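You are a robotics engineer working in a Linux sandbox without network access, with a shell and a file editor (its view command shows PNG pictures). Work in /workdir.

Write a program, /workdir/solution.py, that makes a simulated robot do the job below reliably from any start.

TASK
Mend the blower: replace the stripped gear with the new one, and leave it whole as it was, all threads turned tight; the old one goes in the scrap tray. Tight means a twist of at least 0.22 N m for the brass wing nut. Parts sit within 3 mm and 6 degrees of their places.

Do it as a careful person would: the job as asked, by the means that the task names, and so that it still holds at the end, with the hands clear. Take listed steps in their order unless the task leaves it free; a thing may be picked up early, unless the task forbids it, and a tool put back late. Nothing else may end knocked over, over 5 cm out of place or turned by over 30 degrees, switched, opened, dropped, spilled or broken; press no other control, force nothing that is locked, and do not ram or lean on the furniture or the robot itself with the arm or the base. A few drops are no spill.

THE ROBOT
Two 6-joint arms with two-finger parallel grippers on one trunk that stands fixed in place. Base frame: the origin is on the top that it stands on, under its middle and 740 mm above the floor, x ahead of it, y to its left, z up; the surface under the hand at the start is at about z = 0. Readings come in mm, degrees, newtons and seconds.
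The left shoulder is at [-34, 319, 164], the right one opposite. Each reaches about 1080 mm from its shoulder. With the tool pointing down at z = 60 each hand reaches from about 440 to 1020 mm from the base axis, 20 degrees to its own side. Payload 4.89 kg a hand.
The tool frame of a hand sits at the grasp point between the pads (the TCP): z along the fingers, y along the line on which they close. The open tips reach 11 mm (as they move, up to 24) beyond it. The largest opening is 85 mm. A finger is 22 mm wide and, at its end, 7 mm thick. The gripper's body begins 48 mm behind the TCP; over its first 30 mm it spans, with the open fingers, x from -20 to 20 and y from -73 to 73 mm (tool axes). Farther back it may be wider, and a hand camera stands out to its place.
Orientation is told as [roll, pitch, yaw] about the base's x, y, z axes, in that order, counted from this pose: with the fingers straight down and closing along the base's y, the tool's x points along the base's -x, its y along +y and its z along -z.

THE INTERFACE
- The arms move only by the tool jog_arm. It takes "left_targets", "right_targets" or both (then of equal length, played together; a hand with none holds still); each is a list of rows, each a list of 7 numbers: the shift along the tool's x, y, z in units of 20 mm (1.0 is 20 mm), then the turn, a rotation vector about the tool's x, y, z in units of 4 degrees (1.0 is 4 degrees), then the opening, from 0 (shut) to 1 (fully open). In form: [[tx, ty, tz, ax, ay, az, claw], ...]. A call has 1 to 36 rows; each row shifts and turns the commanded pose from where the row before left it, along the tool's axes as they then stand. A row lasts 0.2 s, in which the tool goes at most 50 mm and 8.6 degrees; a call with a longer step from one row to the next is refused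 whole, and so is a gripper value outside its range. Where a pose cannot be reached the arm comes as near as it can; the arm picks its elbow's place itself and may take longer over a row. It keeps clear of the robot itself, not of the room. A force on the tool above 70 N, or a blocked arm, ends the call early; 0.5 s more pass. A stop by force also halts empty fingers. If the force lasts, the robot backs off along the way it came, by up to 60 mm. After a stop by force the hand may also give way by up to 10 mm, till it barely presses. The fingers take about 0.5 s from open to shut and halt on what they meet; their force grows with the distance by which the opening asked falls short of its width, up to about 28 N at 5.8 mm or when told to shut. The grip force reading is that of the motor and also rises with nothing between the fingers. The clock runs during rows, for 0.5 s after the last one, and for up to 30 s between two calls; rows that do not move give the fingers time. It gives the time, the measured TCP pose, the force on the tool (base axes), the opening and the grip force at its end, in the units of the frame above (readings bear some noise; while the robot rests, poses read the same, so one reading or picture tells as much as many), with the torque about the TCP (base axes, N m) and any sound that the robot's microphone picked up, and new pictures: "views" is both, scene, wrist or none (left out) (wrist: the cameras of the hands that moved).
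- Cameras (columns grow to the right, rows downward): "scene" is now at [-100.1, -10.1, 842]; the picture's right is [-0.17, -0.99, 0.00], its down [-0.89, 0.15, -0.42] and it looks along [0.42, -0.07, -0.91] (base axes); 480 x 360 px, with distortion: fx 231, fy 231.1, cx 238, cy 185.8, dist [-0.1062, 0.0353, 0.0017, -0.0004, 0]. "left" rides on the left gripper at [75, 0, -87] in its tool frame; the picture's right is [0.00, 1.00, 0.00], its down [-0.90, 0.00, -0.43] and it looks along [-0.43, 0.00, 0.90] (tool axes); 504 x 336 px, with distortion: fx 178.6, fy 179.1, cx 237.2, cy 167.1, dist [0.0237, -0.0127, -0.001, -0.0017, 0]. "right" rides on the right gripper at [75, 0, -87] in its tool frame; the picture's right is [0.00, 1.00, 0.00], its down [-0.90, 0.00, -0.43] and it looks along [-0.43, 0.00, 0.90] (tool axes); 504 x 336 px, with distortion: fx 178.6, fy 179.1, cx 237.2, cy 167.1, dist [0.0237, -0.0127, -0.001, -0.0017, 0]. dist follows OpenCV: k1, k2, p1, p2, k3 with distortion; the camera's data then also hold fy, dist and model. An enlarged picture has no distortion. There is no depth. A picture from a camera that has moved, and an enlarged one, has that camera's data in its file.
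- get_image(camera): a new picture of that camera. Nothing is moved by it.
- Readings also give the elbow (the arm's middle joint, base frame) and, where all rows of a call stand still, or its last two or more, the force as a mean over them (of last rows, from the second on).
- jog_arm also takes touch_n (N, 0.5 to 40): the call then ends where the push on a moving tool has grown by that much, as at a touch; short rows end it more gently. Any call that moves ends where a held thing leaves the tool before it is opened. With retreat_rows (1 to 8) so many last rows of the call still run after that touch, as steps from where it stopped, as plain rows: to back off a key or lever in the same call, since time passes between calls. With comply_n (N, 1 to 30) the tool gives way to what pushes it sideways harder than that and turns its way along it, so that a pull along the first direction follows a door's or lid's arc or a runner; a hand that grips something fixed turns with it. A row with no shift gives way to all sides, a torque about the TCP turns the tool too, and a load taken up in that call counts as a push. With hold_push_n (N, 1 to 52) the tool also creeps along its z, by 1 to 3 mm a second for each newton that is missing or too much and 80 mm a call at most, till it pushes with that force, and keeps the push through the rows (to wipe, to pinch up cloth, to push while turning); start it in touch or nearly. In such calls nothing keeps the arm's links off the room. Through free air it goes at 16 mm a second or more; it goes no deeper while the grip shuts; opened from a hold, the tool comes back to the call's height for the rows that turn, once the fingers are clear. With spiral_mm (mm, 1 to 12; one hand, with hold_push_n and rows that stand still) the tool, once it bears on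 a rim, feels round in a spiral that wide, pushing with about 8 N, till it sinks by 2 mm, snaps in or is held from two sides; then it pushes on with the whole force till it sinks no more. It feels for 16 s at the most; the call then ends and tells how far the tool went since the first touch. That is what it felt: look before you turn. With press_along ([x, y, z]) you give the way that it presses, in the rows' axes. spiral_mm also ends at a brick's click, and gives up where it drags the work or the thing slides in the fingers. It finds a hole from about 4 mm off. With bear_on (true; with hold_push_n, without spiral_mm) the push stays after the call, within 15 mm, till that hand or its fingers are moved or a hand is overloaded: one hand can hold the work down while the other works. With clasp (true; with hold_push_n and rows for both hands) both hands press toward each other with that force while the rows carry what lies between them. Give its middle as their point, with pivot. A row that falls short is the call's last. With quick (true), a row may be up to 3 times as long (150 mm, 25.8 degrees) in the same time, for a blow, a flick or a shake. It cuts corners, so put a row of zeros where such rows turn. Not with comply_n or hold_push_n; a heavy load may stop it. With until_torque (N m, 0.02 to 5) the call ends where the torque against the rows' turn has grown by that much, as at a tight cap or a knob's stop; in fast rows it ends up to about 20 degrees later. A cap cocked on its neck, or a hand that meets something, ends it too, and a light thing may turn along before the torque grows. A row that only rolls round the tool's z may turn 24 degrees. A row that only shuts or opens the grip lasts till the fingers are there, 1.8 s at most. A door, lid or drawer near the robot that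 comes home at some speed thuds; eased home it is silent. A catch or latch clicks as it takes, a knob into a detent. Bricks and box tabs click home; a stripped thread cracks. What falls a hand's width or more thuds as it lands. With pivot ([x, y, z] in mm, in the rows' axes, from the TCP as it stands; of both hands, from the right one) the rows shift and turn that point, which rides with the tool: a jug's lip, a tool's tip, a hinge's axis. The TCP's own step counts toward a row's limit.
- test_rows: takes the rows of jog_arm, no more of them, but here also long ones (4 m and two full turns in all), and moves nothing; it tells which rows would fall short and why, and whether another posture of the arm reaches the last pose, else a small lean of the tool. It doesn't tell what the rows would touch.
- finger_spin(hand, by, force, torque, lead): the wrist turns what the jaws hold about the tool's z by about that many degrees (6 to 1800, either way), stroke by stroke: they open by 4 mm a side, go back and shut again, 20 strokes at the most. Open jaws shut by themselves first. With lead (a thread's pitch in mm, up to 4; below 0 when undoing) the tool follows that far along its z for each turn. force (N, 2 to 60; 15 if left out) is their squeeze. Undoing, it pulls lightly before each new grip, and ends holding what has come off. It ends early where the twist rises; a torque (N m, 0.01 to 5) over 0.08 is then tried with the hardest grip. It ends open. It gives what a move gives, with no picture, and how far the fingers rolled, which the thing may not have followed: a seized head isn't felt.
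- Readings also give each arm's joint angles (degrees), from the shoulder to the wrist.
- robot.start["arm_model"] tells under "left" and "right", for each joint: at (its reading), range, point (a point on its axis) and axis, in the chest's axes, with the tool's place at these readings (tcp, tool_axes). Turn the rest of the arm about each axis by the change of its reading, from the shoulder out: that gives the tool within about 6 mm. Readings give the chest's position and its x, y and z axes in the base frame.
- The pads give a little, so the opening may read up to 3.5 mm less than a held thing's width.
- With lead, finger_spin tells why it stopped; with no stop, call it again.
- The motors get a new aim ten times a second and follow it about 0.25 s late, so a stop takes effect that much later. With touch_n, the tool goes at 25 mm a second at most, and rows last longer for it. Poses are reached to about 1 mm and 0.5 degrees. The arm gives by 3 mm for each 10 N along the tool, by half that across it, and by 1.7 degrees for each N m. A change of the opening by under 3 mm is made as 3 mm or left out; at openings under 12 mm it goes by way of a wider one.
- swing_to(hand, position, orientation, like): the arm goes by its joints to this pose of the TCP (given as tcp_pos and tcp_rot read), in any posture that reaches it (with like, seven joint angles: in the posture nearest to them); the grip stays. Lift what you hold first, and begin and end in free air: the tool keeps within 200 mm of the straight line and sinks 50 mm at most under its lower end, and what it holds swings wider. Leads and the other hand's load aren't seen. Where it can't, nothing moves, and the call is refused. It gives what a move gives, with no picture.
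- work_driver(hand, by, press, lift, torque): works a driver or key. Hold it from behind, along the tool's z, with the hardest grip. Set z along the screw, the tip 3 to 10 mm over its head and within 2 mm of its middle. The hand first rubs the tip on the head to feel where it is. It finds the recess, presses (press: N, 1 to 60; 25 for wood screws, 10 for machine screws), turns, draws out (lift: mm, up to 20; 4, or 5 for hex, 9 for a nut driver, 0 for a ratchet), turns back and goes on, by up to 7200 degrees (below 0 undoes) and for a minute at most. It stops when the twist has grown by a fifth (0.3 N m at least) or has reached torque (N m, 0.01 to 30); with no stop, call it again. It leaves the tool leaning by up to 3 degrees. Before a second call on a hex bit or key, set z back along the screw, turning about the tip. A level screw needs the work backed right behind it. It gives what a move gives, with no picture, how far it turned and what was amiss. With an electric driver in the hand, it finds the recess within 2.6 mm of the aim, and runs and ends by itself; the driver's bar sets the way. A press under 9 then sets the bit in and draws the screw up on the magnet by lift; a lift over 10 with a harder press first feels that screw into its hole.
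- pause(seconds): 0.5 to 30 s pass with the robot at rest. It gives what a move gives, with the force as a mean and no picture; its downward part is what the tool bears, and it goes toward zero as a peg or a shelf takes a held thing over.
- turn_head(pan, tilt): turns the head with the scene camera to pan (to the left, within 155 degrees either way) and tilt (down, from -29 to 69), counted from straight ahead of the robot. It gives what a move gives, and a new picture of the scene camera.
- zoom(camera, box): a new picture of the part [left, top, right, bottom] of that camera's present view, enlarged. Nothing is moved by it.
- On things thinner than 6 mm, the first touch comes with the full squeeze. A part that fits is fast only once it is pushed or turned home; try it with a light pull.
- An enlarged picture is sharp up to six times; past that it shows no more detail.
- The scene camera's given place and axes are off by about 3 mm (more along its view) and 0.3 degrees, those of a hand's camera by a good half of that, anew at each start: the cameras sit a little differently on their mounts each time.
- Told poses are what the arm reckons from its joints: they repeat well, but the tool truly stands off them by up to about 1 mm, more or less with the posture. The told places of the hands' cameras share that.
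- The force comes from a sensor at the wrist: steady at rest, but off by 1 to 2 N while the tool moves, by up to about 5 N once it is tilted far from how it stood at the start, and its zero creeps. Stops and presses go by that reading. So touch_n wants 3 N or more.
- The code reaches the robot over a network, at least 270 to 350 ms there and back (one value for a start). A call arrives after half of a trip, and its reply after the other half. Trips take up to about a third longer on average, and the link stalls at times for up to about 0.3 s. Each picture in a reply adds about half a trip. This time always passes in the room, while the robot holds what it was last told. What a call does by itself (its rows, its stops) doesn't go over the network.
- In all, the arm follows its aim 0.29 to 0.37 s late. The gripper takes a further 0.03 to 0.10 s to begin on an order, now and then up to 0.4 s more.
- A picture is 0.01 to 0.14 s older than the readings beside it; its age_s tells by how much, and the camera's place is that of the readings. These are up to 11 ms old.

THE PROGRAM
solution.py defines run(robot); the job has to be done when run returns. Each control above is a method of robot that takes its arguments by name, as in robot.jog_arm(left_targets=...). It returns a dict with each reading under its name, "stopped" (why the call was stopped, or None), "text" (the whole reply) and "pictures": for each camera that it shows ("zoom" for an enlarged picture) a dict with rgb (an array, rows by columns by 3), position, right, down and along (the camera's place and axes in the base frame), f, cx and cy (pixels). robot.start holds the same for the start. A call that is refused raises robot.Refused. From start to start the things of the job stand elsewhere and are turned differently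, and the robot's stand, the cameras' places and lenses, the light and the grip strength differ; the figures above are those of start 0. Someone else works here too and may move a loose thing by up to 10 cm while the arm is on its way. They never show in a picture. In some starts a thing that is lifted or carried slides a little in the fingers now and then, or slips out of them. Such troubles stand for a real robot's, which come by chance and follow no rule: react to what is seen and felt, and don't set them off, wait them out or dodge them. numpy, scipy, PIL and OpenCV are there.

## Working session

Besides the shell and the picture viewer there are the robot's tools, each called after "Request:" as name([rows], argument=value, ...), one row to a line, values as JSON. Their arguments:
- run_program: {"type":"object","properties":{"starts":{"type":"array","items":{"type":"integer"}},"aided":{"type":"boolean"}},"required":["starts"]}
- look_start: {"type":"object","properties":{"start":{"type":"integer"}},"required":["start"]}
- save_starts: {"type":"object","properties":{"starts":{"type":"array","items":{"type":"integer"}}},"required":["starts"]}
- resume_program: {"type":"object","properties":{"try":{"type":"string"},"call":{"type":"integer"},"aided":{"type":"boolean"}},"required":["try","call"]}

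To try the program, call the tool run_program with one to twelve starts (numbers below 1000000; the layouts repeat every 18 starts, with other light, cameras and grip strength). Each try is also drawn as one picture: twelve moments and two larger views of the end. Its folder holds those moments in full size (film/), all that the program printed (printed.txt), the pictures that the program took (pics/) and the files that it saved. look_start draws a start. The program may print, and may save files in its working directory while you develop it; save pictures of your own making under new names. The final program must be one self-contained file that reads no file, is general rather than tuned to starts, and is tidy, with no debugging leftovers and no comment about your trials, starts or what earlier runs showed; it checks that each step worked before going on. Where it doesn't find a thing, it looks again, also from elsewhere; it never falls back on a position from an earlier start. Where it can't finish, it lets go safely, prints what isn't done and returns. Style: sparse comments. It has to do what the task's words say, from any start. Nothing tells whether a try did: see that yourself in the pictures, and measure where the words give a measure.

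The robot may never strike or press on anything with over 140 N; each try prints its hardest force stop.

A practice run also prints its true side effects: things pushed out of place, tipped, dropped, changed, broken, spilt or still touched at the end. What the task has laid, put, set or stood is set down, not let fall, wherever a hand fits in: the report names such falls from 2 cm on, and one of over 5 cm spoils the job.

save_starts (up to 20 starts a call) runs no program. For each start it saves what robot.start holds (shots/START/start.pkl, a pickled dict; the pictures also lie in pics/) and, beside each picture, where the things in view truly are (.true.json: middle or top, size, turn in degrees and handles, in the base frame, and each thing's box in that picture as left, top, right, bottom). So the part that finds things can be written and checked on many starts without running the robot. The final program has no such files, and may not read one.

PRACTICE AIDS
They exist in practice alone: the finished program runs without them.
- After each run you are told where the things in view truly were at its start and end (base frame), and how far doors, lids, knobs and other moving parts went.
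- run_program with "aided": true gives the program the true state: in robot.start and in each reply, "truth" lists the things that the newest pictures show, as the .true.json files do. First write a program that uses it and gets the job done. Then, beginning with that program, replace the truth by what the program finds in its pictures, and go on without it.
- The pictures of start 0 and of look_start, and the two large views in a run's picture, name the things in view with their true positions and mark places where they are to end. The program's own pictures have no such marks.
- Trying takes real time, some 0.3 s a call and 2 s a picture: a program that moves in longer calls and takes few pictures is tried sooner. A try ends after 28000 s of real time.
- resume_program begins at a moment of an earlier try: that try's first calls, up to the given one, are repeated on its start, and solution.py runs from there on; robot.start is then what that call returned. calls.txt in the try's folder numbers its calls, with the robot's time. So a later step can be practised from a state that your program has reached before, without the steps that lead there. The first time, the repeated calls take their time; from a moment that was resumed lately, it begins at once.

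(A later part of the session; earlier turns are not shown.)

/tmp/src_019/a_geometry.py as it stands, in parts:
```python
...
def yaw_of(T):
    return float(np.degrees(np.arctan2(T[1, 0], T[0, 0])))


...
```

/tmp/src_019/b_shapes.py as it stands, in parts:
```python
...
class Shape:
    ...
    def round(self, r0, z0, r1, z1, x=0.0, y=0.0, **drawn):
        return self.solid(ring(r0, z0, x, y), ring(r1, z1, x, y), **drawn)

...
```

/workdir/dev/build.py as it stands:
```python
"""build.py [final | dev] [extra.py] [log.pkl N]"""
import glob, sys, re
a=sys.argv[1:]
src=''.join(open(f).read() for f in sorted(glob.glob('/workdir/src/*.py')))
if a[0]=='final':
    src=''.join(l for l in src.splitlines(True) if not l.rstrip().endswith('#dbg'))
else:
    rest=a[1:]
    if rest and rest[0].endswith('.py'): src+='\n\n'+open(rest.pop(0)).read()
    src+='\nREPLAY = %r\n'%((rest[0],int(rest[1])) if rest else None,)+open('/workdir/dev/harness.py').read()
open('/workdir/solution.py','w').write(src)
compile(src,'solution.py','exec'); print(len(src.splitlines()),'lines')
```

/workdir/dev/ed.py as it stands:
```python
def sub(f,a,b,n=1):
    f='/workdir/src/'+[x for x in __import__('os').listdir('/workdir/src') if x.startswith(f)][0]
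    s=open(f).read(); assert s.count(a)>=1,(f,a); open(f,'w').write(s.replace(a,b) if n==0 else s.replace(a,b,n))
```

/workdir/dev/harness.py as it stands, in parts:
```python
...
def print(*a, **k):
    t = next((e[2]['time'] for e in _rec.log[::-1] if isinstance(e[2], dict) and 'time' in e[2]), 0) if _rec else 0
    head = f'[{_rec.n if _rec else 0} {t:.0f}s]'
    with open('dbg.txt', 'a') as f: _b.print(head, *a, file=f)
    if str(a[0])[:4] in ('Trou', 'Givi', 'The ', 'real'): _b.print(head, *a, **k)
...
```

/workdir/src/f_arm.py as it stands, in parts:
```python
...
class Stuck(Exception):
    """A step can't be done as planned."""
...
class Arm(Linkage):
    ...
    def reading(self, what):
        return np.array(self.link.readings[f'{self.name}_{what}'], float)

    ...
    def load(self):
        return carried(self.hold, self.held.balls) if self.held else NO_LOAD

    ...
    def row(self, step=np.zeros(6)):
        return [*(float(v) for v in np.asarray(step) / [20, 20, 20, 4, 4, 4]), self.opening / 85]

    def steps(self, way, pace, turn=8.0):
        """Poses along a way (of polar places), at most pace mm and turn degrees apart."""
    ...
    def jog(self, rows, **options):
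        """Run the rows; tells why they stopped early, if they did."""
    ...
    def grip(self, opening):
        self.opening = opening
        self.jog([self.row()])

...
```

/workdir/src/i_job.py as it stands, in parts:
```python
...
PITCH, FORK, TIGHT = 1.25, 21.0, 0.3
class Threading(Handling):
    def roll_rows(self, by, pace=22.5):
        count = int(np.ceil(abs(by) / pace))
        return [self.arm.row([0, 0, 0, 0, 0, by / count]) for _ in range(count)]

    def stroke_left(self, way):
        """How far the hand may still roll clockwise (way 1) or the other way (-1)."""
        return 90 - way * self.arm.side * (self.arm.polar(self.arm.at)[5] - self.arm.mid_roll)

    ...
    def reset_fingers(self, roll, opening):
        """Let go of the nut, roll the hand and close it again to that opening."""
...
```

```bash
cd /workdir; sed -n '/truth before/,$p' runs/021_start220/dbg.txt | grep -av "housing\|cover" | cut -c1-210 | head -90; ls runs/021_start220/pics | tail -50 | head -30
```

```text
[242 622s]      truth before brass wing nut [309.0, 142.0, 112.0] 27.0 0 {'foot_top_z': [102.0, 123.0]}
[244 656s]    twist 178.6 [-1.1 -0.6 -0.3] [ 0.08 -0.14  0.03] 21.1 None 0, 564.9] left joints allow a turn about the tool's z of: [200.0, -150.0] chest position: [-0.0, 0.1, 164.0] chest axes: [[1.0, 0.0, 0.0]
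[245 656s]      truth  brass wing nut [309.0, 142.0, 112.0] 27.0 0 {'foot_top_z': [102.0, 123.0]}
[246 658s]    twist 174.9 [-0.6 -0.9  0.3] [ 0.14 -0.08  0.01] 21.1 None 0, 564.9] left joints allow a turn about the tool's z of: [190.0, -150.0] chest position: [-0.0, 0.1, 164.0] chest axes: [[1.0, 0.0, 0.0]
[247 658s]      truth  brass wing nut [309.0, 142.0, 112.0] 27.0 0 {'foot_top_z': [102.0, 123.0]}
[248 661s]    twist 171.7 [-0.4 -1.9  0.4] [ 0.21 -0.12  0.02] 21.1 None 0, 564.9] left joints allow a turn about the tool's z of: [190.0, -150.0] chest position: [-0.0, 0.1, 164.0] chest axes: [[1.0, 0.0, 0.0]
[249 661s]      truth  brass wing nut [309.0, 142.0, 112.0] 27.0 0 {'foot_top_z': [102.0, 123.0]}
[250 664s]    twist 167.9 [-0.4 -1.1  0.5] [ 0.15 -0.06  0.02] 20.9 None 0, 564.9] left joints allow a turn about the tool's z of: [190.0, -160.0] chest position: [-0.0, 0.1, 164.0] chest axes: [[1.0, 0.0, 0.0]
[251 664s]      truth  brass wing nut [309.0, 142.0, 112.0] 17.0 0 {'foot_top_z': [102.0, 123.0]}
[252 666s]    twist 164.6 [-0.6 -1.  -0.6] [ 0.16 -0.08  0.01] 20.9 None 0, 564.9] left joints allow a turn about the tool's z of: [180.0, -160.0] chest position: [-0.0, 0.1, 164.0] chest axes: [[1.0, 0.0, 0.0]
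[253 666s]      truth  brass wing nut [309.0, 142.0, 112.0] 17.0 0 {'foot_top_z': [102.0, 123.0]}
[254 669s]    twist 161.2 [-0.6 -0.6 -0.2] [ 0.11 -0.06  0.12] 21.6 None 0, 564.9] left joints allow a turn about the tool's z of: [180.0, -160.0] chest position: [-0.0, 0.1, 164.0] chest axes: [[1.0, 0.0, 0.0]
[255 669s]      truth  brass wing nut [309.0, 142.0, 112.0] 17.0 0 {'foot_top_z': [102.0, 123.0]}
[256 672s]    twist 157.6 [-1.  -0.9 -0.3] [ 0.14 -0.14  0.03] 21.6 None 0, 564.9] left joints allow a turn about the tool's z of: [180.0, -170.0] chest position: [-0.0, 0.1, 164.0] chest axes: [[1.0, 0.0, 0.0]
[257 672s]      truth  brass wing nut [309.0, 142.0, 112.0] 13.0 0 {'foot_top_z': [102.0, 123.0]}
[258 675s]    twist 154.2 [-1.  -1.   0.6] [ 0.15 -0.15  0.02] 20.9 None 0, 564.9] left joints allow a turn about the tool's z of: [170.0, -170.0] chest position: [-0.0, 0.1, 164.0] chest axes: [[1.0, 0.0, 0.0]
[259 675s]      truth  brass wing nut [309.0, 142.0, 112.0] 4.0 0 {'foot_top_z': [102.0, 123.0]}
[260 678s]    twist 150.6 [-1.  -1.1  0.5] [ 0.16 -0.15  0.02] 20.9 None 0, 564.9] left joints allow a turn about the tool's z of: [170.0, -170.0] chest position: [-0.0, 0.1, 164.0] chest axes: [[1.0, 0.0, 0.0]
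[261 678s]      truth  brass wing nut [309.0, 142.0, 112.0] 4.0 0 {'foot_top_z': [102.0, 123.0]}
[262 680s]    twist 147.3 [-0.6 -1.4  0.4] [ 0.18 -0.08  0.18] 22.4 None 0, 564.9] left joints allow a turn about the tool's z of: [170.0, -180.0] chest position: [-0.0, 0.1, 164.0] chest axes: [[1.0, 0.0, 0.0]
[263 680s]      truth  brass wing nut [309.0, 142.0, 112.0] 4.0 0 {'foot_top_z': [102.0, 123.0]}
[264 682s]    twist 145.8 [-0.7 -1.8  0.2] [ 0.18 -0.11  0.54] 22.9 None 0, 564.9] left joints allow a turn about the tool's z of: [160.0, -180.0] chest position: [-0.0, 0.1, 164.0] chest axes: [[1.0, 0.0, 0.0]
[265 682s]      truth  brass wing nut [309.0, 142.0, 112.0] 4.0 0 {'foot_top_z': [102.0, 123.0]}
[266 685s]    twist 144.2 [-3.2 -1.1  2.9] [ 0.25 -0.23  0.65] 22.9 None 0, 564.9] left joints allow a turn about the tool's z of: [160.0, -180.0] chest position: [-0.0, 0.1, 164.0] chest axes: [[1.0, 0.0, 0.0]
[267 685s]      truth  brass wing nut [309.0, 142.0, 112.0] 2.0 0 {'foot_top_z': [102.0, 123.0]}
[268 685s]    undo
[272 693s]    back -143.5 [-0.8 -1.4  0.3] [ 0.22 -0.11 -0.01] 21.1 None
[273 693s]      truth  brass wing nut [309.0, 142.0, 112.0] 2.0 0 {'foot_top_z': [102.0, 123.0]}
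[274 696s]    back -140.2 [-0.7 -1.1  0.2] [ 0.17 -0.09  0.04] 22.0 None
[275 696s]      truth  brass wing nut [309.0, 142.0, 112.0] 11.0 0 {'foot_top_z': [102.0, 123.0]}
[276 699s]    back -136.6 [-0.8 -1.1  0.1] [ 0.18 -0.11  0.  ] 22.0 None
[277 699s]      truth  brass wing nut [309.0, 142.0, 112.0] 11.0 0 {'foot_top_z': [102.0, 123.0]}
[278 701s]    back -132.9 [-1.1 -0.9 -0.3] [ 0.16 -0.13  0.02] 22.0 None
[279 701s]      truth  brass wing nut [309.0, 142.0, 112.0] 11.0 0 {'foot_top_z': [102.0, 123.0]}
[280 704s]    back -129.6 [-0.6 -1.1 -0.2] [ 0.15 -0.09  0.02] 20.9 None
[281 704s]      truth  brass wing nut [309.0, 142.0, 112.0] 18.0 0 {'foot_top_z': [102.0, 123.0]}
[282 707s]    back -126.2 [-1.  -0.7 -0.2] [ 0.14 -0.12 -0.03] 21.1 None
[283 707s]      truth  brass wing nut [309.0, 142.0, 112.0] 18.0 0 {'foot_top_z': [102.0, 123.0]}
[284 710s]    back -122.5 [-0.2 -1.  -0.1] [ 0.15 -0.04  0.03] 22.4 None
[285 710s]      truth  brass wing nut [309.0, 142.0, 113.0] 28.0 0 {'foot_top_z': [102.0, 123.0]}
[286 712s]    back -119.1 [-0.7 -1.5 -0.4] [ 0.2  -0.1   0.03] 22.4 None
[287 712s]      truth  brass wing nut [309.0, 142.0, 113.0] 28.0 0 {'foot_top_z': [102.0, 123.0]}
[288 715s]    back -115.6 [-0.5 -1.2  0.1] [ 0.16 -0.06  0.03] 22.4 None
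[289 715s]      truth  brass wing nut [309.0, 142.0, 113.0] 28.0 0 {'foot_top_z': [102.0, 123.0]}
[290 718s]    back -111.9 [-0.2 -0.9 -0.2] [ 0.12 -0.02  0.  ] 20.9 None
[291 718s]      truth  brass wing nut [309.0, 142.0, 113.0] 38.0 0 {'foot_top_z': [102.0, 123.0]}
[292 720s]    back -108.7 [-0.8 -1.  -0.1] [ 0.18 -0.11  0.01] 20.9 None
[293 720s]      truth  brass wing nut [309.0, 142.0, 113.0] 38.0 0 {'foot_top_z': [102.0, 123.0]}
[294 722s]    back -105.0 [-0.6 -1.1 -0.2] [ 0.18 -0.06 -0.02] 21.1 None
[295 722s]      truth  brass wing nut [309.0, 142.0, 113.0] 40.0 0 {'foot_top_z': [102.0, 123.0]}
[296 725s]    back -101.8 [-0.8 -1.3  0. ] [ 0.21 -0.09 -0.01] 21.1 None
[297 725s]      truth  brass wing nut [309.0, 142.0, 113.0] 43.0 0 {'foot_top_z': [102.0, 123.0]}
[298 727s]    back -98.2 [-0.4 -1.3  0.1] [ 0.18 -0.09 -0.03] 21.1 None
[299 727s]      truth  brass wing nut [309.0, 142.0, 113.0] 47.0 0 {'foot_top_z': [102.0, 123.0]}
[300 730s]    back -94.7 [-0.5 -0.6  0.5] [ 0.12 -0.09 -0.01] 21.1 None
[301 730s]      truth  brass wing nut [309.0, 142.0, 113.0] 50.0 0 {'foot_top_z': [102.0, 123.0]}
[302 732s]    back -91.1 [-0.8 -1.8  0.3] [ 0.27 -0.12 -0.02] 21.1 None
[303 732s]      truth  brass wing nut [309.0, 142.0, 113.0] 54.0 0 {'foot_top_z': [102.0, 123.0]}
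[304 734s]    back -87.6 [-0.5 -1.4  0.2] [ 0.22 -0.1   0.01] 21.1 None
[305 734s]      truth  brass wing nut [309.0, 142.0, 113.0] 57.0 0 {'foot_top_z': [102.0, 123.0]}
[306 737s]    back -84.3 [-0.6 -1.   0.3] [ 0.15 -0.09 -0.03] 21.1 None
[307 737s]      truth  brass wing nut [309.0, 142.0, 113.0] 61.0 0 {'foot_top_z': [102.0, 123.0]}
[308 739s]    back -80.8 [-0.8 -1.3  0.1] [ 0.2  -0.14 -0.01] 21.1 None
[309 739s]      truth  brass wing nut [309.0, 142.0, 113.0] 64.0 0 {'foot_top_z': [102.0, 123.0]}
[310 742s]    back -77.2 [-0.5 -0.7 -0.2] [ 0.13 -0.11 -0.02] 21.1 None
[311 742s]      truth  brass wing nut [309.0, 142.0, 113.0] 68.0 0 {'foot_top_z': [102.0, 123.0]}
[312 744s]    back -73.4 [-0.5 -1.  -0.3] [ 0.17 -0.1  -0.01] 21.1 None
[313 744s]      truth  brass wing nut [309.0, 142.0, 113.0] 72.0 0 {'foot_top_z': [102.0, 123.0]}
[314 747s]    back -70.3 [-0.5 -1.1  0.1] [ 0.21 -0.1   0.  ] 21.1 None
[315 747s]      truth  brass wing nut [309.0, 142.0, 113.0] 75.0 0 {'foot_top_z': [102.0, 123.0]}
[315 747s] Trouble BUG Traceback (most recent call last):
  File "solution.py", line 2124, in run
    try: _real_run(_rec)
         ~~~~~~~~~^^^^^^
  File "solution.py", line 2049, in run
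    job.attempt(*steps[0][1:])
    ~~~~~~~~~~~^^^^^^^^^^^^^^^
  File "solution.py", line 2017, in attempt
    return step(part)
  File "solution.py", line 1971, in screw_on
    self.tighten()
    ~~~~~~~~~~~~^^
  File "solution.py", line 2083, in _tighten
    raise SystemError('end of test')
SystemError: end of test

[315 747s] real 288 cpu 30
313_left.json
313_left.png
315_left.json
315_left.png
316_zoom.json
316_zoom.png
322_left.json
322_left.png
324_left.json
324_left.png
326_left.json
326_left.png
328_left.json
328_left.png
330_left.json
330_left.png
332_left.json
332_left.png
334_left.json
334_left.png
336_left.json
336_left.png
338_left.json
338_left.png
340_left.json
340_left.png
342_left.json
342_left.png
344_left.json
344_left.png
```

```bash
cd /workdir; cp -r src /tmp/src_020; cat dev/ed.py; python - <<'E'
import sys; sys.path.insert(0,'/workdir/dev')
from ed import sub
sub('i_', '''        """Lay the fingers across the wings, where they can't slide off, and turn till the twist stays over the mark."""
        arm, twists = self.arm, [0.0]
        self.reset_fingers(-65 if self.stroke_left(-1) > 45 else 115, FORK)
        while min(twists[-2:]) < TIGHT:
            if len(twists) > 30:
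                raise Stuck('the wing nut does not get tight')
            arm.jog(self.roll_rows(3.5 if twists[-1] < TIGHT / 2 else 2) + [arm.row()] * 3)
''','''        """Lay the fingers across the wings, where they can't slide off, and turn in small steps.

        The nut is tight once it has stood still under a twist well over the mark, or twice under one just over it.
        """
        arm, twists = self.arm, [0.0, 0.0]
        self.reset_fingers(-65 if self.stroke_left(-1) > 45 else 115, FORK)
        while max(twists) < 1.3 * TIGHT and sorted(twists)[-2] < TIGHT:
            if len(twists) > 60:
                raise Stuck('the wing nut does not get tight')
            arm.jog(self.roll_rows(2.0 if twists[-1] < TIGHT / 4 else 1.0) + [arm.row()] * 3)
''')
E
cat > dev/x_tight.py <<'E'
def _truth(self, tag):
    r = self.link('get_image', camera=self.arm.name)
    for t in r.get('truth', []):
        if 'nut' in t['name']:
            print('     truth', tag, t['name'], t.get('centre'), t.get('yaw'), t.get('tilt'))
_t0 = Threading.tighten
def _tighten(self):
    arm = self.arm
    _truth(self, 'before')
    _t0(self)
    _truth(self, 'after')
    print('   undo')
    arm.grip(52)
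    _truth(self, 'open')
    arm.jog(self.roll_rows(-62) + [arm.row()] * 2)
    arm.grip(FORK)
    for k in range(30):
        arm.jog(self.roll_rows(-1.0) + [arm.row()] * 3)
        print('   back', round(yaw_of(arm.at), 1), arm.reading('ft_force'), arm.reading('moment'), arm.gap, self.link.readings['stopped'])
        if k % 3 == 2: _truth(self, '')
    raise SystemError('end of test')
Threading.tighten = _tighten
E
python dev/build.py dev dev/x_tight.py /tmp/l220.pkl 241; python - <<'E'
import sys,glob,re,collections; sys.path.insert(0,'/workdir/dev')
import pickle
c=collections.Counter()
for f in sorted(glob.glob('/workdir/runs/020_*/log.pkl')):
    for n,k,r in pickle.load(open(f,'rb')):
        if isinstance(r,dict):
            for key in r:
                if 'sound' in key or 'hear' in key: c[(key,str(r[key])[:80])]+=1
print(c)
E
```

```text
def sub(f,a,b,n=1):
    f='/workdir/src/'+[x for x in __import__('os').listdir('/workdir/src') if x.startswith(f)][0]
    s=open(f).read(); assert s.count(a)>=1,(f,a); open(f,'w').write(s.replace(a,b) if n==0 else s.replace(a,b,n))
2138 lines
Counter({('heard', 'thud'): 1})
```

Request:
resume_program(try="020_start220", call=241, aided=true)

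```text
start 220: the program ran to its end; ended at 777 s after 72 calls; force stops 0; side effects: none; picture: runs/022_start220/film.png
truly, at the start (base frame, mm): blower housing middle [328.0, 147.0, 58.0], turned -144.0 degrees; new gear middle [214.0, -368.0, 13.0], turned -89.0 degrees; crank wheel middle [263.0, 108.0, 97.0], turned -144.0 degrees; gear cover middle [293.0, 130.0, 92.0], turned -144.0 degrees; hand crank middle [228.0, 83.0, 153.0], turned -144.0 degrees; brass wing nut middle [310.0, 142.0, 113.0], turned -144.0 degrees; scrap tray top [327.0, 420.0, 4.0], turned -90.0 degrees; leaflet middle [645.0, -163.0, 133.0], turned -94.0 degrees; scrap tray middle [327.0, 420.0, 12.0], turned -90.0 degrees
truly, at the end (base frame, mm): blower housing middle [328.0, 147.0, 58.0], turned -144.0 degrees; crank wheel middle [263.0, 108.0, 97.0], turned -144.0 degrees; gear cover middle [293.0, 130.0, 92.0], turned -144.0 degrees; hand crank middle [420.0, -59.0, 28.0], turned -149.0 degrees; brass wing nut middle [309.0, 142.0, 112.0], turned 19.0 degrees; stripped gear middle [328.0, 420.0, 17.0], turned -110.0 degrees; scrap tray top [327.0, 420.0, 4.0], turned -90.0 degrees; scrap tray middle [327.0, 420.0, 12.0], turned -90.0 degrees
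[313 776s] Trouble BUG Traceback (most recent call last):
  File "solution.py", line 2124, in run
    try: _real_run(_rec)
         ~~~~~~~~~^^^^^^
  File "solution.py", line 2052, in run
    job.attempt(*steps[0][1:])
    ~~~~~~~~~~~^^^^^^^^^^^^^^^
  File "solution.py", line 2020, in attempt
    return step(part)
  File "solution.py", line 1974, in screw_on
    self.tighten()
    ~~~~~~~~~~~~^^
  File "solution.py", line 2083, in _tighten
    raise SystemError('end of test')
SystemError: end of test

[313 776s] real 274 cpu 34
```

```bash
cd /workdir; sed -n '/truth before/,$p' runs/022_start220/dbg.txt | cut -c1-210 | head -80
```

```text
[242 622s]      truth before brass wing nut [309.0, 142.0, 112.0] 27.0 0
[244 658s]    twist 27.1 [-0.7 -1.  -0.2] [ 0.15 -0.08  0.05] 21.1 None
[245 659s]    twist 25.1 [-0.3 -1.2  0.2] [ 0.18 -0.04  0.03] 21.1 None
[246 661s]    twist 23.4 [-0.8 -1.4  0. ] [ 0.2  -0.11  0.01] 21.1 None
[247 663s]    twist 21.4 [-0.8 -1.3  0. ] [ 0.18 -0.1  -0.01] 21.1 None
[248 665s]    twist 19.1 [-0.8 -1.3  0. ] [ 0.13 -0.15  0.  ] 21.1 None
[249 667s]    twist 17.3 [-0.1 -1.4 -0.3] [ 0.14 -0.1   0.08] 22.4 None
[250 669s]    twist 15.1 [-0.6 -0.8  0. ] [ 0.13 -0.07  0.03] 20.5 None
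[251 671s]    twist 13.0 [-0.6 -1.   0. ] [ 0.13 -0.09  0.03] 20.5 None
[252 673s]    twist 11.3 [-0.7 -1.1  0.2] [ 0.15 -0.1   0.02] 20.5 None
[253 675s]    twist 9.5 [-0.6 -0.9  0.1] [ 0.14 -0.07  0.11] 21.1 None
[254 677s]    twist 8.4 [-0.9 -1.1  0. ] [ 0.15 -0.14  0.14] 21.6 None
[255 678s]    twist 7.5 [-0.5 -1.   0.6] [ 0.12 -0.07  0.2 ] 22.0 None
[256 680s]    twist 6.6 [-0.3 -1.1 -0.2] [ 0.12 -0.05  0.23] 22.4 None
[257 683s]    twist 5.0 [-1.  -1.3 -0.4] [ 0.19 -0.15  0.03] 20.9 None
[258 685s]    twist 3.4 [-0.5 -1.6  0.2] [ 0.22 -0.09  0.08] 21.6 None
[259 688s]    twist 1.4 [-1.1 -1.4  0.8] [ 0.25 -0.12  0.09] 21.1 None
[260 689s]    twist -0.6 [-0.2 -1.   0. ] [ 0.14 -0.03  0.19] 22.0 None
[261 691s]    twist -1.4 [-1.2 -1.1  0. ] [ 0.17 -0.17  0.25] 22.4 None
[262 694s]    twist -3.0 [-0.8 -1.4  0.2] [ 0.22 -0.1   0.04] 22.9 None
[263 696s]    twist -5.0 [-0.4 -1.7  0.1] [ 0.25 -0.04  0.04] 22.9 None
[264 697s]    twist -6.7 [-0.8 -1.7 -0.3] [ 0.27 -0.09  0.03] 22.9 None
[265 700s]    twist -9.1 [-1.  -1.4  0.1] [ 0.18 -0.11  0.03] 21.6 None
[266 702s]    twist -10.7 [-0.9 -0.8 -0.1] [ 0.11 -0.12  0.12] 22.4 None
[267 704s]    twist -11.6 [-1.5 -1.4  0.1] [ 0.16 -0.18  0.08] 21.6 None
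[268 707s]    twist -13.7 [-0.2 -1.8 -0.1] [0.2  0.02 0.49] 22.4 None
[268 707s]   twists [ 0.    0.    0.03  0.01 -0.01 -0.03 -0.02  0.06  0.01  0.01  0.    0.09  0.12  0.18  0.21  0.01  0.06  0.07  0.17  0.23  0.02  0.02  0.01  0.01  0.1   0.06  0.47] 0.02 22.4
[269 707s]      truth after brass wing nut [309.0, 142.0, 112.0] -4.0 0
[269 707s]    undo
[271 709s]      truth open brass wing nut [309.0, 142.0, 112.0] -4.0 0
[274 715s]    back -158.0 [-0.9 -1.   0. ] [ 0.14 -0.13  0.01] 21.6 None
[275 717s]    back -157.0 [-0.8 -1.1  0.1] [ 0.15 -0.11  0.01] 21.6 None
[276 718s]    back -156.0 [-0.4 -1.3  0.1] [ 0.2  -0.06  0.01] 21.6 None
[277 718s]      truth  brass wing nut [309.0, 142.0, 112.0] -4.0 0
[278 721s]    back -154.9 [-0.5 -1.2 -0.1] [ 0.18 -0.06  0.02] 21.6 None
[279 723s]    back -154.0 [-0.4 -1.1  0.1] [ 0.17 -0.06  0.02] 21.6 None
[280 724s]    back -153.0 [-0.7 -1.2  0. ] [ 0.19 -0.1   0.01] 21.6 None
[281 724s]      truth  brass wing nut [309.0, 142.0, 112.0] -4.0 0
[282 727s]    back -152.0 [-0.6 -1.3  0. ] [ 0.21 -0.08  0.03] 21.6 None
[283 729s]    back -151.0 [-0.9 -1.7 -0.1] [ 0.27 -0.12  0.03] 21.6 None
[284 731s]    back -150.0 [-1.  -1.7 -0.1] [ 0.26 -0.15  0.03] 21.6 None
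[285 731s]      truth  brass wing nut [309.0, 142.0, 112.0] -4.0 0
[286 733s]    back -148.9 [-0.9 -1.7  0. ] [ 0.25 -0.13  0.01] 21.6 None
[287 735s]    back -148.1 [-0.7 -1.3  0.1] [ 0.22 -0.12  0.  ] 21.6 None
[288 737s]    back -147.2 [-0.9 -1.2 -0.6] [ 0.19 -0.15 -0.03] 22.0 None
[289 737s]      truth  brass wing nut [309.0, 142.0, 112.0] -4.0 0
[290 740s]    back -145.9 [-1.  -1.2 -0.1] [ 0.17 -0.13  0.01] 22.0 None
[291 742s]    back -145.0 [-0.8 -1.  -0.1] [ 0.15 -0.12  0.01] 22.0 None
[292 744s]    back -144.0 [-1.  -1.  -0.1] [ 0.15 -0.15  0.01] 22.0 None
[293 744s]      truth  brass wing nut [309.0, 142.0, 112.0] 4.0 0
[294 746s]    back -143.0 [-0.7 -1.1 -0.1] [ 0.17 -0.08  0.01] 22.0 None
[295 748s]    back -142.0 [-0.8 -1.2  0.1] [ 0.17 -0.1   0.  ] 22.0 None
[296 750s]    back -141.0 [-0.2 -1.5  0.4] [ 0.22 -0.03  0.02] 22.0 None
[297 750s]      truth  brass wing nut [309.0, 142.0, 112.0] 4.0 0
[298 752s]    back -140.0 [-0.5 -1.3  0. ] [ 0.19 -0.09  0.03] 22.0 None
[299 755s]    back -139.0 [-0.5 -1.8  0.1] [ 0.26 -0.09  0.03] 20.9 None
[300 757s]    back -138.0 [-0.6 -1.6 -0.3] [ 0.22 -0.09  0.02] 20.9 None
[301 757s]      truth  brass wing nut [309.0, 142.0, 112.0] 12.0 0
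[302 759s]    back -137.0 [-0.2 -1.7 -0.1] [ 0.24 -0.03  0.  ] 20.9 None
[303 761s]    back -135.9 [-0.5 -1.7  0. ] [ 0.24 -0.07  0.03] 20.9 None
[304 763s]    back -135.1 [-0.8 -1.9 -0.3] [ 0.26 -0.09  0.02] 20.9 None
[305 763s]      truth  brass wing nut [309.0, 142.0, 112.0] 12.0 0
[306 765s]    back -134.1 [-1.1 -1.5  0.2] [ 0.23 -0.14  0.01] 20.9 None
[307 767s]    back -133.1 [-0.5 -1.2  0.2] [ 0.24 -0.06 -0.03] 21.1 None
[308 769s]    back -132.3 [-1.  -1.3  0.4] [ 0.24 -0.12 -0.07] 21.6 None
[309 769s]      truth  brass wing nut [309.0, 142.0, 112.0] 12.0 0
[310 772s]    back -131.2 [-1.  -1.1 -0.4] [ 0.2  -0.16 -0.12] 22.0 None
[311 774s]    back -130.5 [-0.5 -1.2 -0.2] [ 0.18 -0.1  -0.16] 22.4 None
[312 776s]    back -129.1 [-0.9 -1.  -0.1] [ 0.15 -0.13  0.02] 20.9 None
[313 776s]      truth  brass wing nut [309.0, 142.0, 112.0] 19.0 0
[313 776s] Trouble BUG Traceback (most recent call last):
  File "solution.py", line 2124, in run
    try: _real_run(_rec)
         ~~~~~~~~~^^^^^^
  File "solution.py", line 2052, in run
    job.attempt(*steps[0][1:])
    ~~~~~~~~~~~^^^^^^^^^^^^^^^
  File "solution.py", line 2020, in attempt
    return step(part)
  File "solution.py", line 1974, in screw_on
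```

```bash
cd /workdir; python - <<'E'
import sys; sys.path.insert(0,'/workdir/dev')
from ed import sub
sub('i_', 'if len(twists) > 60:', 'if len(twists) > 70:')
sub('i_', 'self.roll_rows(2.0 if twists[-1] < TIGHT / 4 else 1.0)', 'self.roll_rows(1.5 if twists[-1] < TIGHT / 4 else 1.0)')
E
grep -a -n -B14 -A22 "Trouble" runs/020_start219/dbg.txt | cut -c1-220 | head -70; echo; grep -a -n -B12 -A22 "Trouble" runs/020_start228/dbg.txt | cut -c1-220 | head -70
```

```text
39-[72 186s]   stroke -180 [3.6 4.  1. ] [-0.02 -0.01 -0.02] [173.6   2.1 135.5] 41.6 None
40-[74 195s]   stroke -180 [4.1 3.6 0.3] [-0.07  0.02 -0.04] [173.8   2.1 136. ] 42.0 None
41-[76 198s]   pull [3.9 4.  0.4] 5.2 [173.8   2.1 136. ]
42-[79 208s]   stroke -180 [3.6 4.3 0.9] [0.06 0.06 0.01] [173.2   1.5 136.7] 42.0 None
43-[81 211s]   pull [3.2 4.3 1. ] 1.3 [173.1   1.2 138.7]
44-[85 216s]   held wing nut [ 0.14  0.38  1.72 -0.04 -1.57 -3.31] 0.62 0 0 0 42.0
45-[86 216s]   go left [420.  80. 114.] [ 28. 484. 192.  -0.   2.  -6.] 2 222
46-[88 220s]   held wing nut [-0.48 -0.17  0.41 -0.26  0.56 -0.36] 0.56 0 0 0 42.0
47-[90 228s]   laid wing nut -1.3
48-[93 232s]   sight wing nut [ 1.09  0.01 -0.12  0.06 -0.03  0.09] 0.62
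49-[93 232s] choose cover None ('left', 0, 0, 0)
50-[94 232s]   go left [175. -44. 197.] [ 60. 460. 275.   0.   0. -27.] 4 197
51-[96 236s]   sight blower [-0.73  0.49  0.36  0.01 -0.04  0.07] 0.62
52-[101 248s]   gripped cover 26.0 [-0.1  0.8  0. ] [-0.18  0.09 -0.04] [-0.39 -0.14 -0.57  0.01 -0.21  0.09]
53:[102 251s] Trouble: the cover does not come off.
54-[105 258s]   go left [174. -18. 290.] [ 58. 432. 368.  -0.   0.  -0.] 2 290
55-[109 260s]   go left [176.  58. 284.] [ 52. 356. 362.  -0.   0. -80.] 2 290
56-[112 266s]   go left [176.  58. 284.] [ 52. 356. 362.  -0.   0.  80.] 2 285
57-[114 272s]     ranks 0.07/0/3.9 0.23/10/0.0 0.24/4/0.0 0.24/5/0.0 0.26/0/0.0 0.26/0/0.0 0.23/10/0.1 0.27/0/0.0 0.27/0/0.0 0.24/3/0.0 0.06/16/4.7 0.24/4/0.0
58-[114 272s] inspect cover [176.  58.   0.] 77 -> [172.   6.  91.] tilt 0 0.27
59-[115 272s]   go left [174. -20. 284.] [ 58. 434. 362.  -0.   0. -80.] 2 284
60-[118 308s]   go left [174. -20. 284.] [ 58. 434. 362.  -0.   0.  80.] 2 284
61-[120 314s]     ranks 0.00/0/3.9 0.47/0/0.0 0.47/0/0.0 0.47/0/0.0 0.47/0/0.0 0.47/0/0.0 0.47/0/0.0 0.41/1/0.7 0.47/0/0.0 0.47/0/0.0 0.41/1/0.7 0.47/0/0.0
62-[120 314s] inspect cover [174. -20.   0.] 0 -> [174. -19.  91.] tilt 0 0.47
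63-[120 314s] file cover seated True stands False free False [ 0. -1. -1.  0.  0.  1.]
64-[120 314s] choose cover None ('left', 0, 0, 1)
65-[121 314s]   go left [177. -44. 198.] [ 60. 459. 276.   0.   0. -26.] 2 283
66-[123 349s]   sight blower [ 0.35 -0.08 -0.16  0.02 -0.01 -0.18] 0.61
67-[128 360s]   gripped cover 26.0 [-0.7  1.9  3.6] [ 0.   -0.04  0.03] [ 0.13 -0.21 -0.12 -0.17 -0.1  -0.17]
68-[131 366s]   held cover [-0.1   0.22  0.12 -0.07  0.18  0.23] 0.73 0 0 0 26.0
69-[132 366s]   go left [565. 240. 116.] [  5. 518. 194.   0.  -0.   5.] 4 240
70-[134 373s]   held cover [-0.02  0.03  0.    0.4   0.05  0.19] 0.76 0 0 0 26.0
71-[135 379s]   laid cover -0.1
72-[138 383s]   sight cover [ 0.55 -0.47  0.14 -0.03  0.04  0.08] 0.76
73-[138 383s] choose stripped gear scrap tray ('right', 180, 0, 41)
74-[139 383s]   go left [ 36. 254. 685.] [ 45. 100. 763.  -0.   0.  -0.] 2 685
75-[141 390s]   go right [174.  -7. 186.] [  56.  407.  264.   -0.    0. -100.] 2 685

43-[82 223s]   pull [-0.8  0.5 -0.1] 0.8 [ 206.5 -153.8  139.8]
44-[86 228s]   held wing nut [ 0.53  0.49 -0.36  0.11 -1.14 -4.24] 0.71 0 0 0 42.0
45-[87 228s]   go left [420.  79. 112.] [ 28. 482. 190.  -0.   1.  -6.] 2 223
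46-[89 233s]   held wing nut [-0.17 -0.16  1.81 -0.75  0.55  3.75] 0.72 0 0 0 41.7
47-[92 242s]   laid wing nut -0.2
48-[95 246s]   sight wing nut [ 0.29 -0.79  0.06 -0.05 -0.01  0.05] 0.65
49-[95 246s] choose cover None ('left', 0, 0, 0)
50-[96 246s]   go left [ 233. -190.  198.] [ 62. 620. 276.  -0.  -0.   7.] 2 198
51-[98 252s]   sight blower [-0.04 -0.51  0.11 -0.09 -0.02  0.01] 0.65
52-[101 261s]   gripped cover 26.0 [0.7 1.3 4.3] [-0.31  0.01  0.07] [-0.39  0.01 -0.68 -0.22  0.17 -0.15]
53-[104 267s]   held cover [ 0.96  0.36 -0.08  0.03 -0.38  0.18] 0.73 0 0 0 26.0
54-[105 267s]   go left [606. 200. 116.] [  9. 575. 194.   0.   0.   9.] 4 240
55:[106 274s] Trouble: the cover has slipped out.
56-[109 280s]   go left [581. 199. 290.] [  9. 550. 368.  -0.   0.  -0.] 2 290
57-[113 283s]   go left [583. 199. 194.] [  9. 552. 272.  -0.   0. -80.] 2 290
58-[116 289s]   go left [583. 199. 194.] [  9. 552. 272.  -0.   0.  80.] 2 194
59-[118 295s]     ranks 0.67/0/0.0 0.57/0/0.0 0.57/0/0.0 0.57/0/0.0 0.57/0/0.0 0.57/0/0.0 0.57/0/0.0 0.57/0/0.0 0.47/0/0.0 0.47/0/0.0 0.47/0/0.0 0.47/0/0.0
60-[118 295s] inspect cover [583. 199.   0.] 0 -> [581. 199.  10.] tilt 0 0.67
61-[118 295s] file cover seated False stands True free True [-83. 494. -82.   0.   0.  55.]
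62-[118 295s] choose stripped gear scrap tray ('left', 0, 0, 11)
63-[119 295s]   go left [ 207. -154.  178.] [ 63. 577. 256.   0.  -0.   8.] 4 193
64-[121 321s]   sight blower [ 0.15  0.38  0.1   0.02 -0.02  0.03] 0.38
65-[124 330s]   gripped stripped gear 24.1 [-1.  -0.3 -0.1] [-0.07  0.   -0.01] [ 0.16  0.12 -0.1   0.2  -0.22 -0.12]
66-[127 336s]   held stripped gear [ 0.39  0.34 -1.02 -0.27  0.21 -0.28] 0.36 0 0 0 24.1
67-[128 336s]   go left [275. 248. 126.] [  9. 240. 204.   0.  -0. -21.] 4 180
68-[130 343s]   held stripped gear [-0.2   0.04  1.52  0.05  0.16 -6.77] 0.4 0 0 0 23.5
69-[131 343s]   sight scrap tray [-0.42 -0.95  0.44 -0.12 -0.07 -0.22] 0.58
70-[134 353s]   in tray 1.0
71-[137 357s]   sight scrap tray [-0.14 -0.2   0.43 -0.01  0.03  0.01] 0.58
72-[137 357s] choose new gear blower ('left', 280, 0, 0)
73-[138 357s]   go left [ 299. -377.  123.] [ 64. 821. 202.   0.  -0.   0.] 2 129
74-[140 366s]   sight new gear [-2.56 -0.3   0.24 -0.05 -0.   -0.15] 0.39
75-[144 374s]   sight new gear [ 0.03 -0.11  0.41 -0.01 -0.04 -0.03] 0.49
76-[146 380s]   gripped new gear 24.1 [ 0.4 -0.3  0.2] [ 0.02 -0.02  0.  ] [-0.52  0.07  0.22  0.32 -0.03  0.05]
77-[148 382s]   held new gear [ 1.24  0.34 -0.9  -0.28 -0.34  0.09] 0.57 0 0 0 24.1
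```

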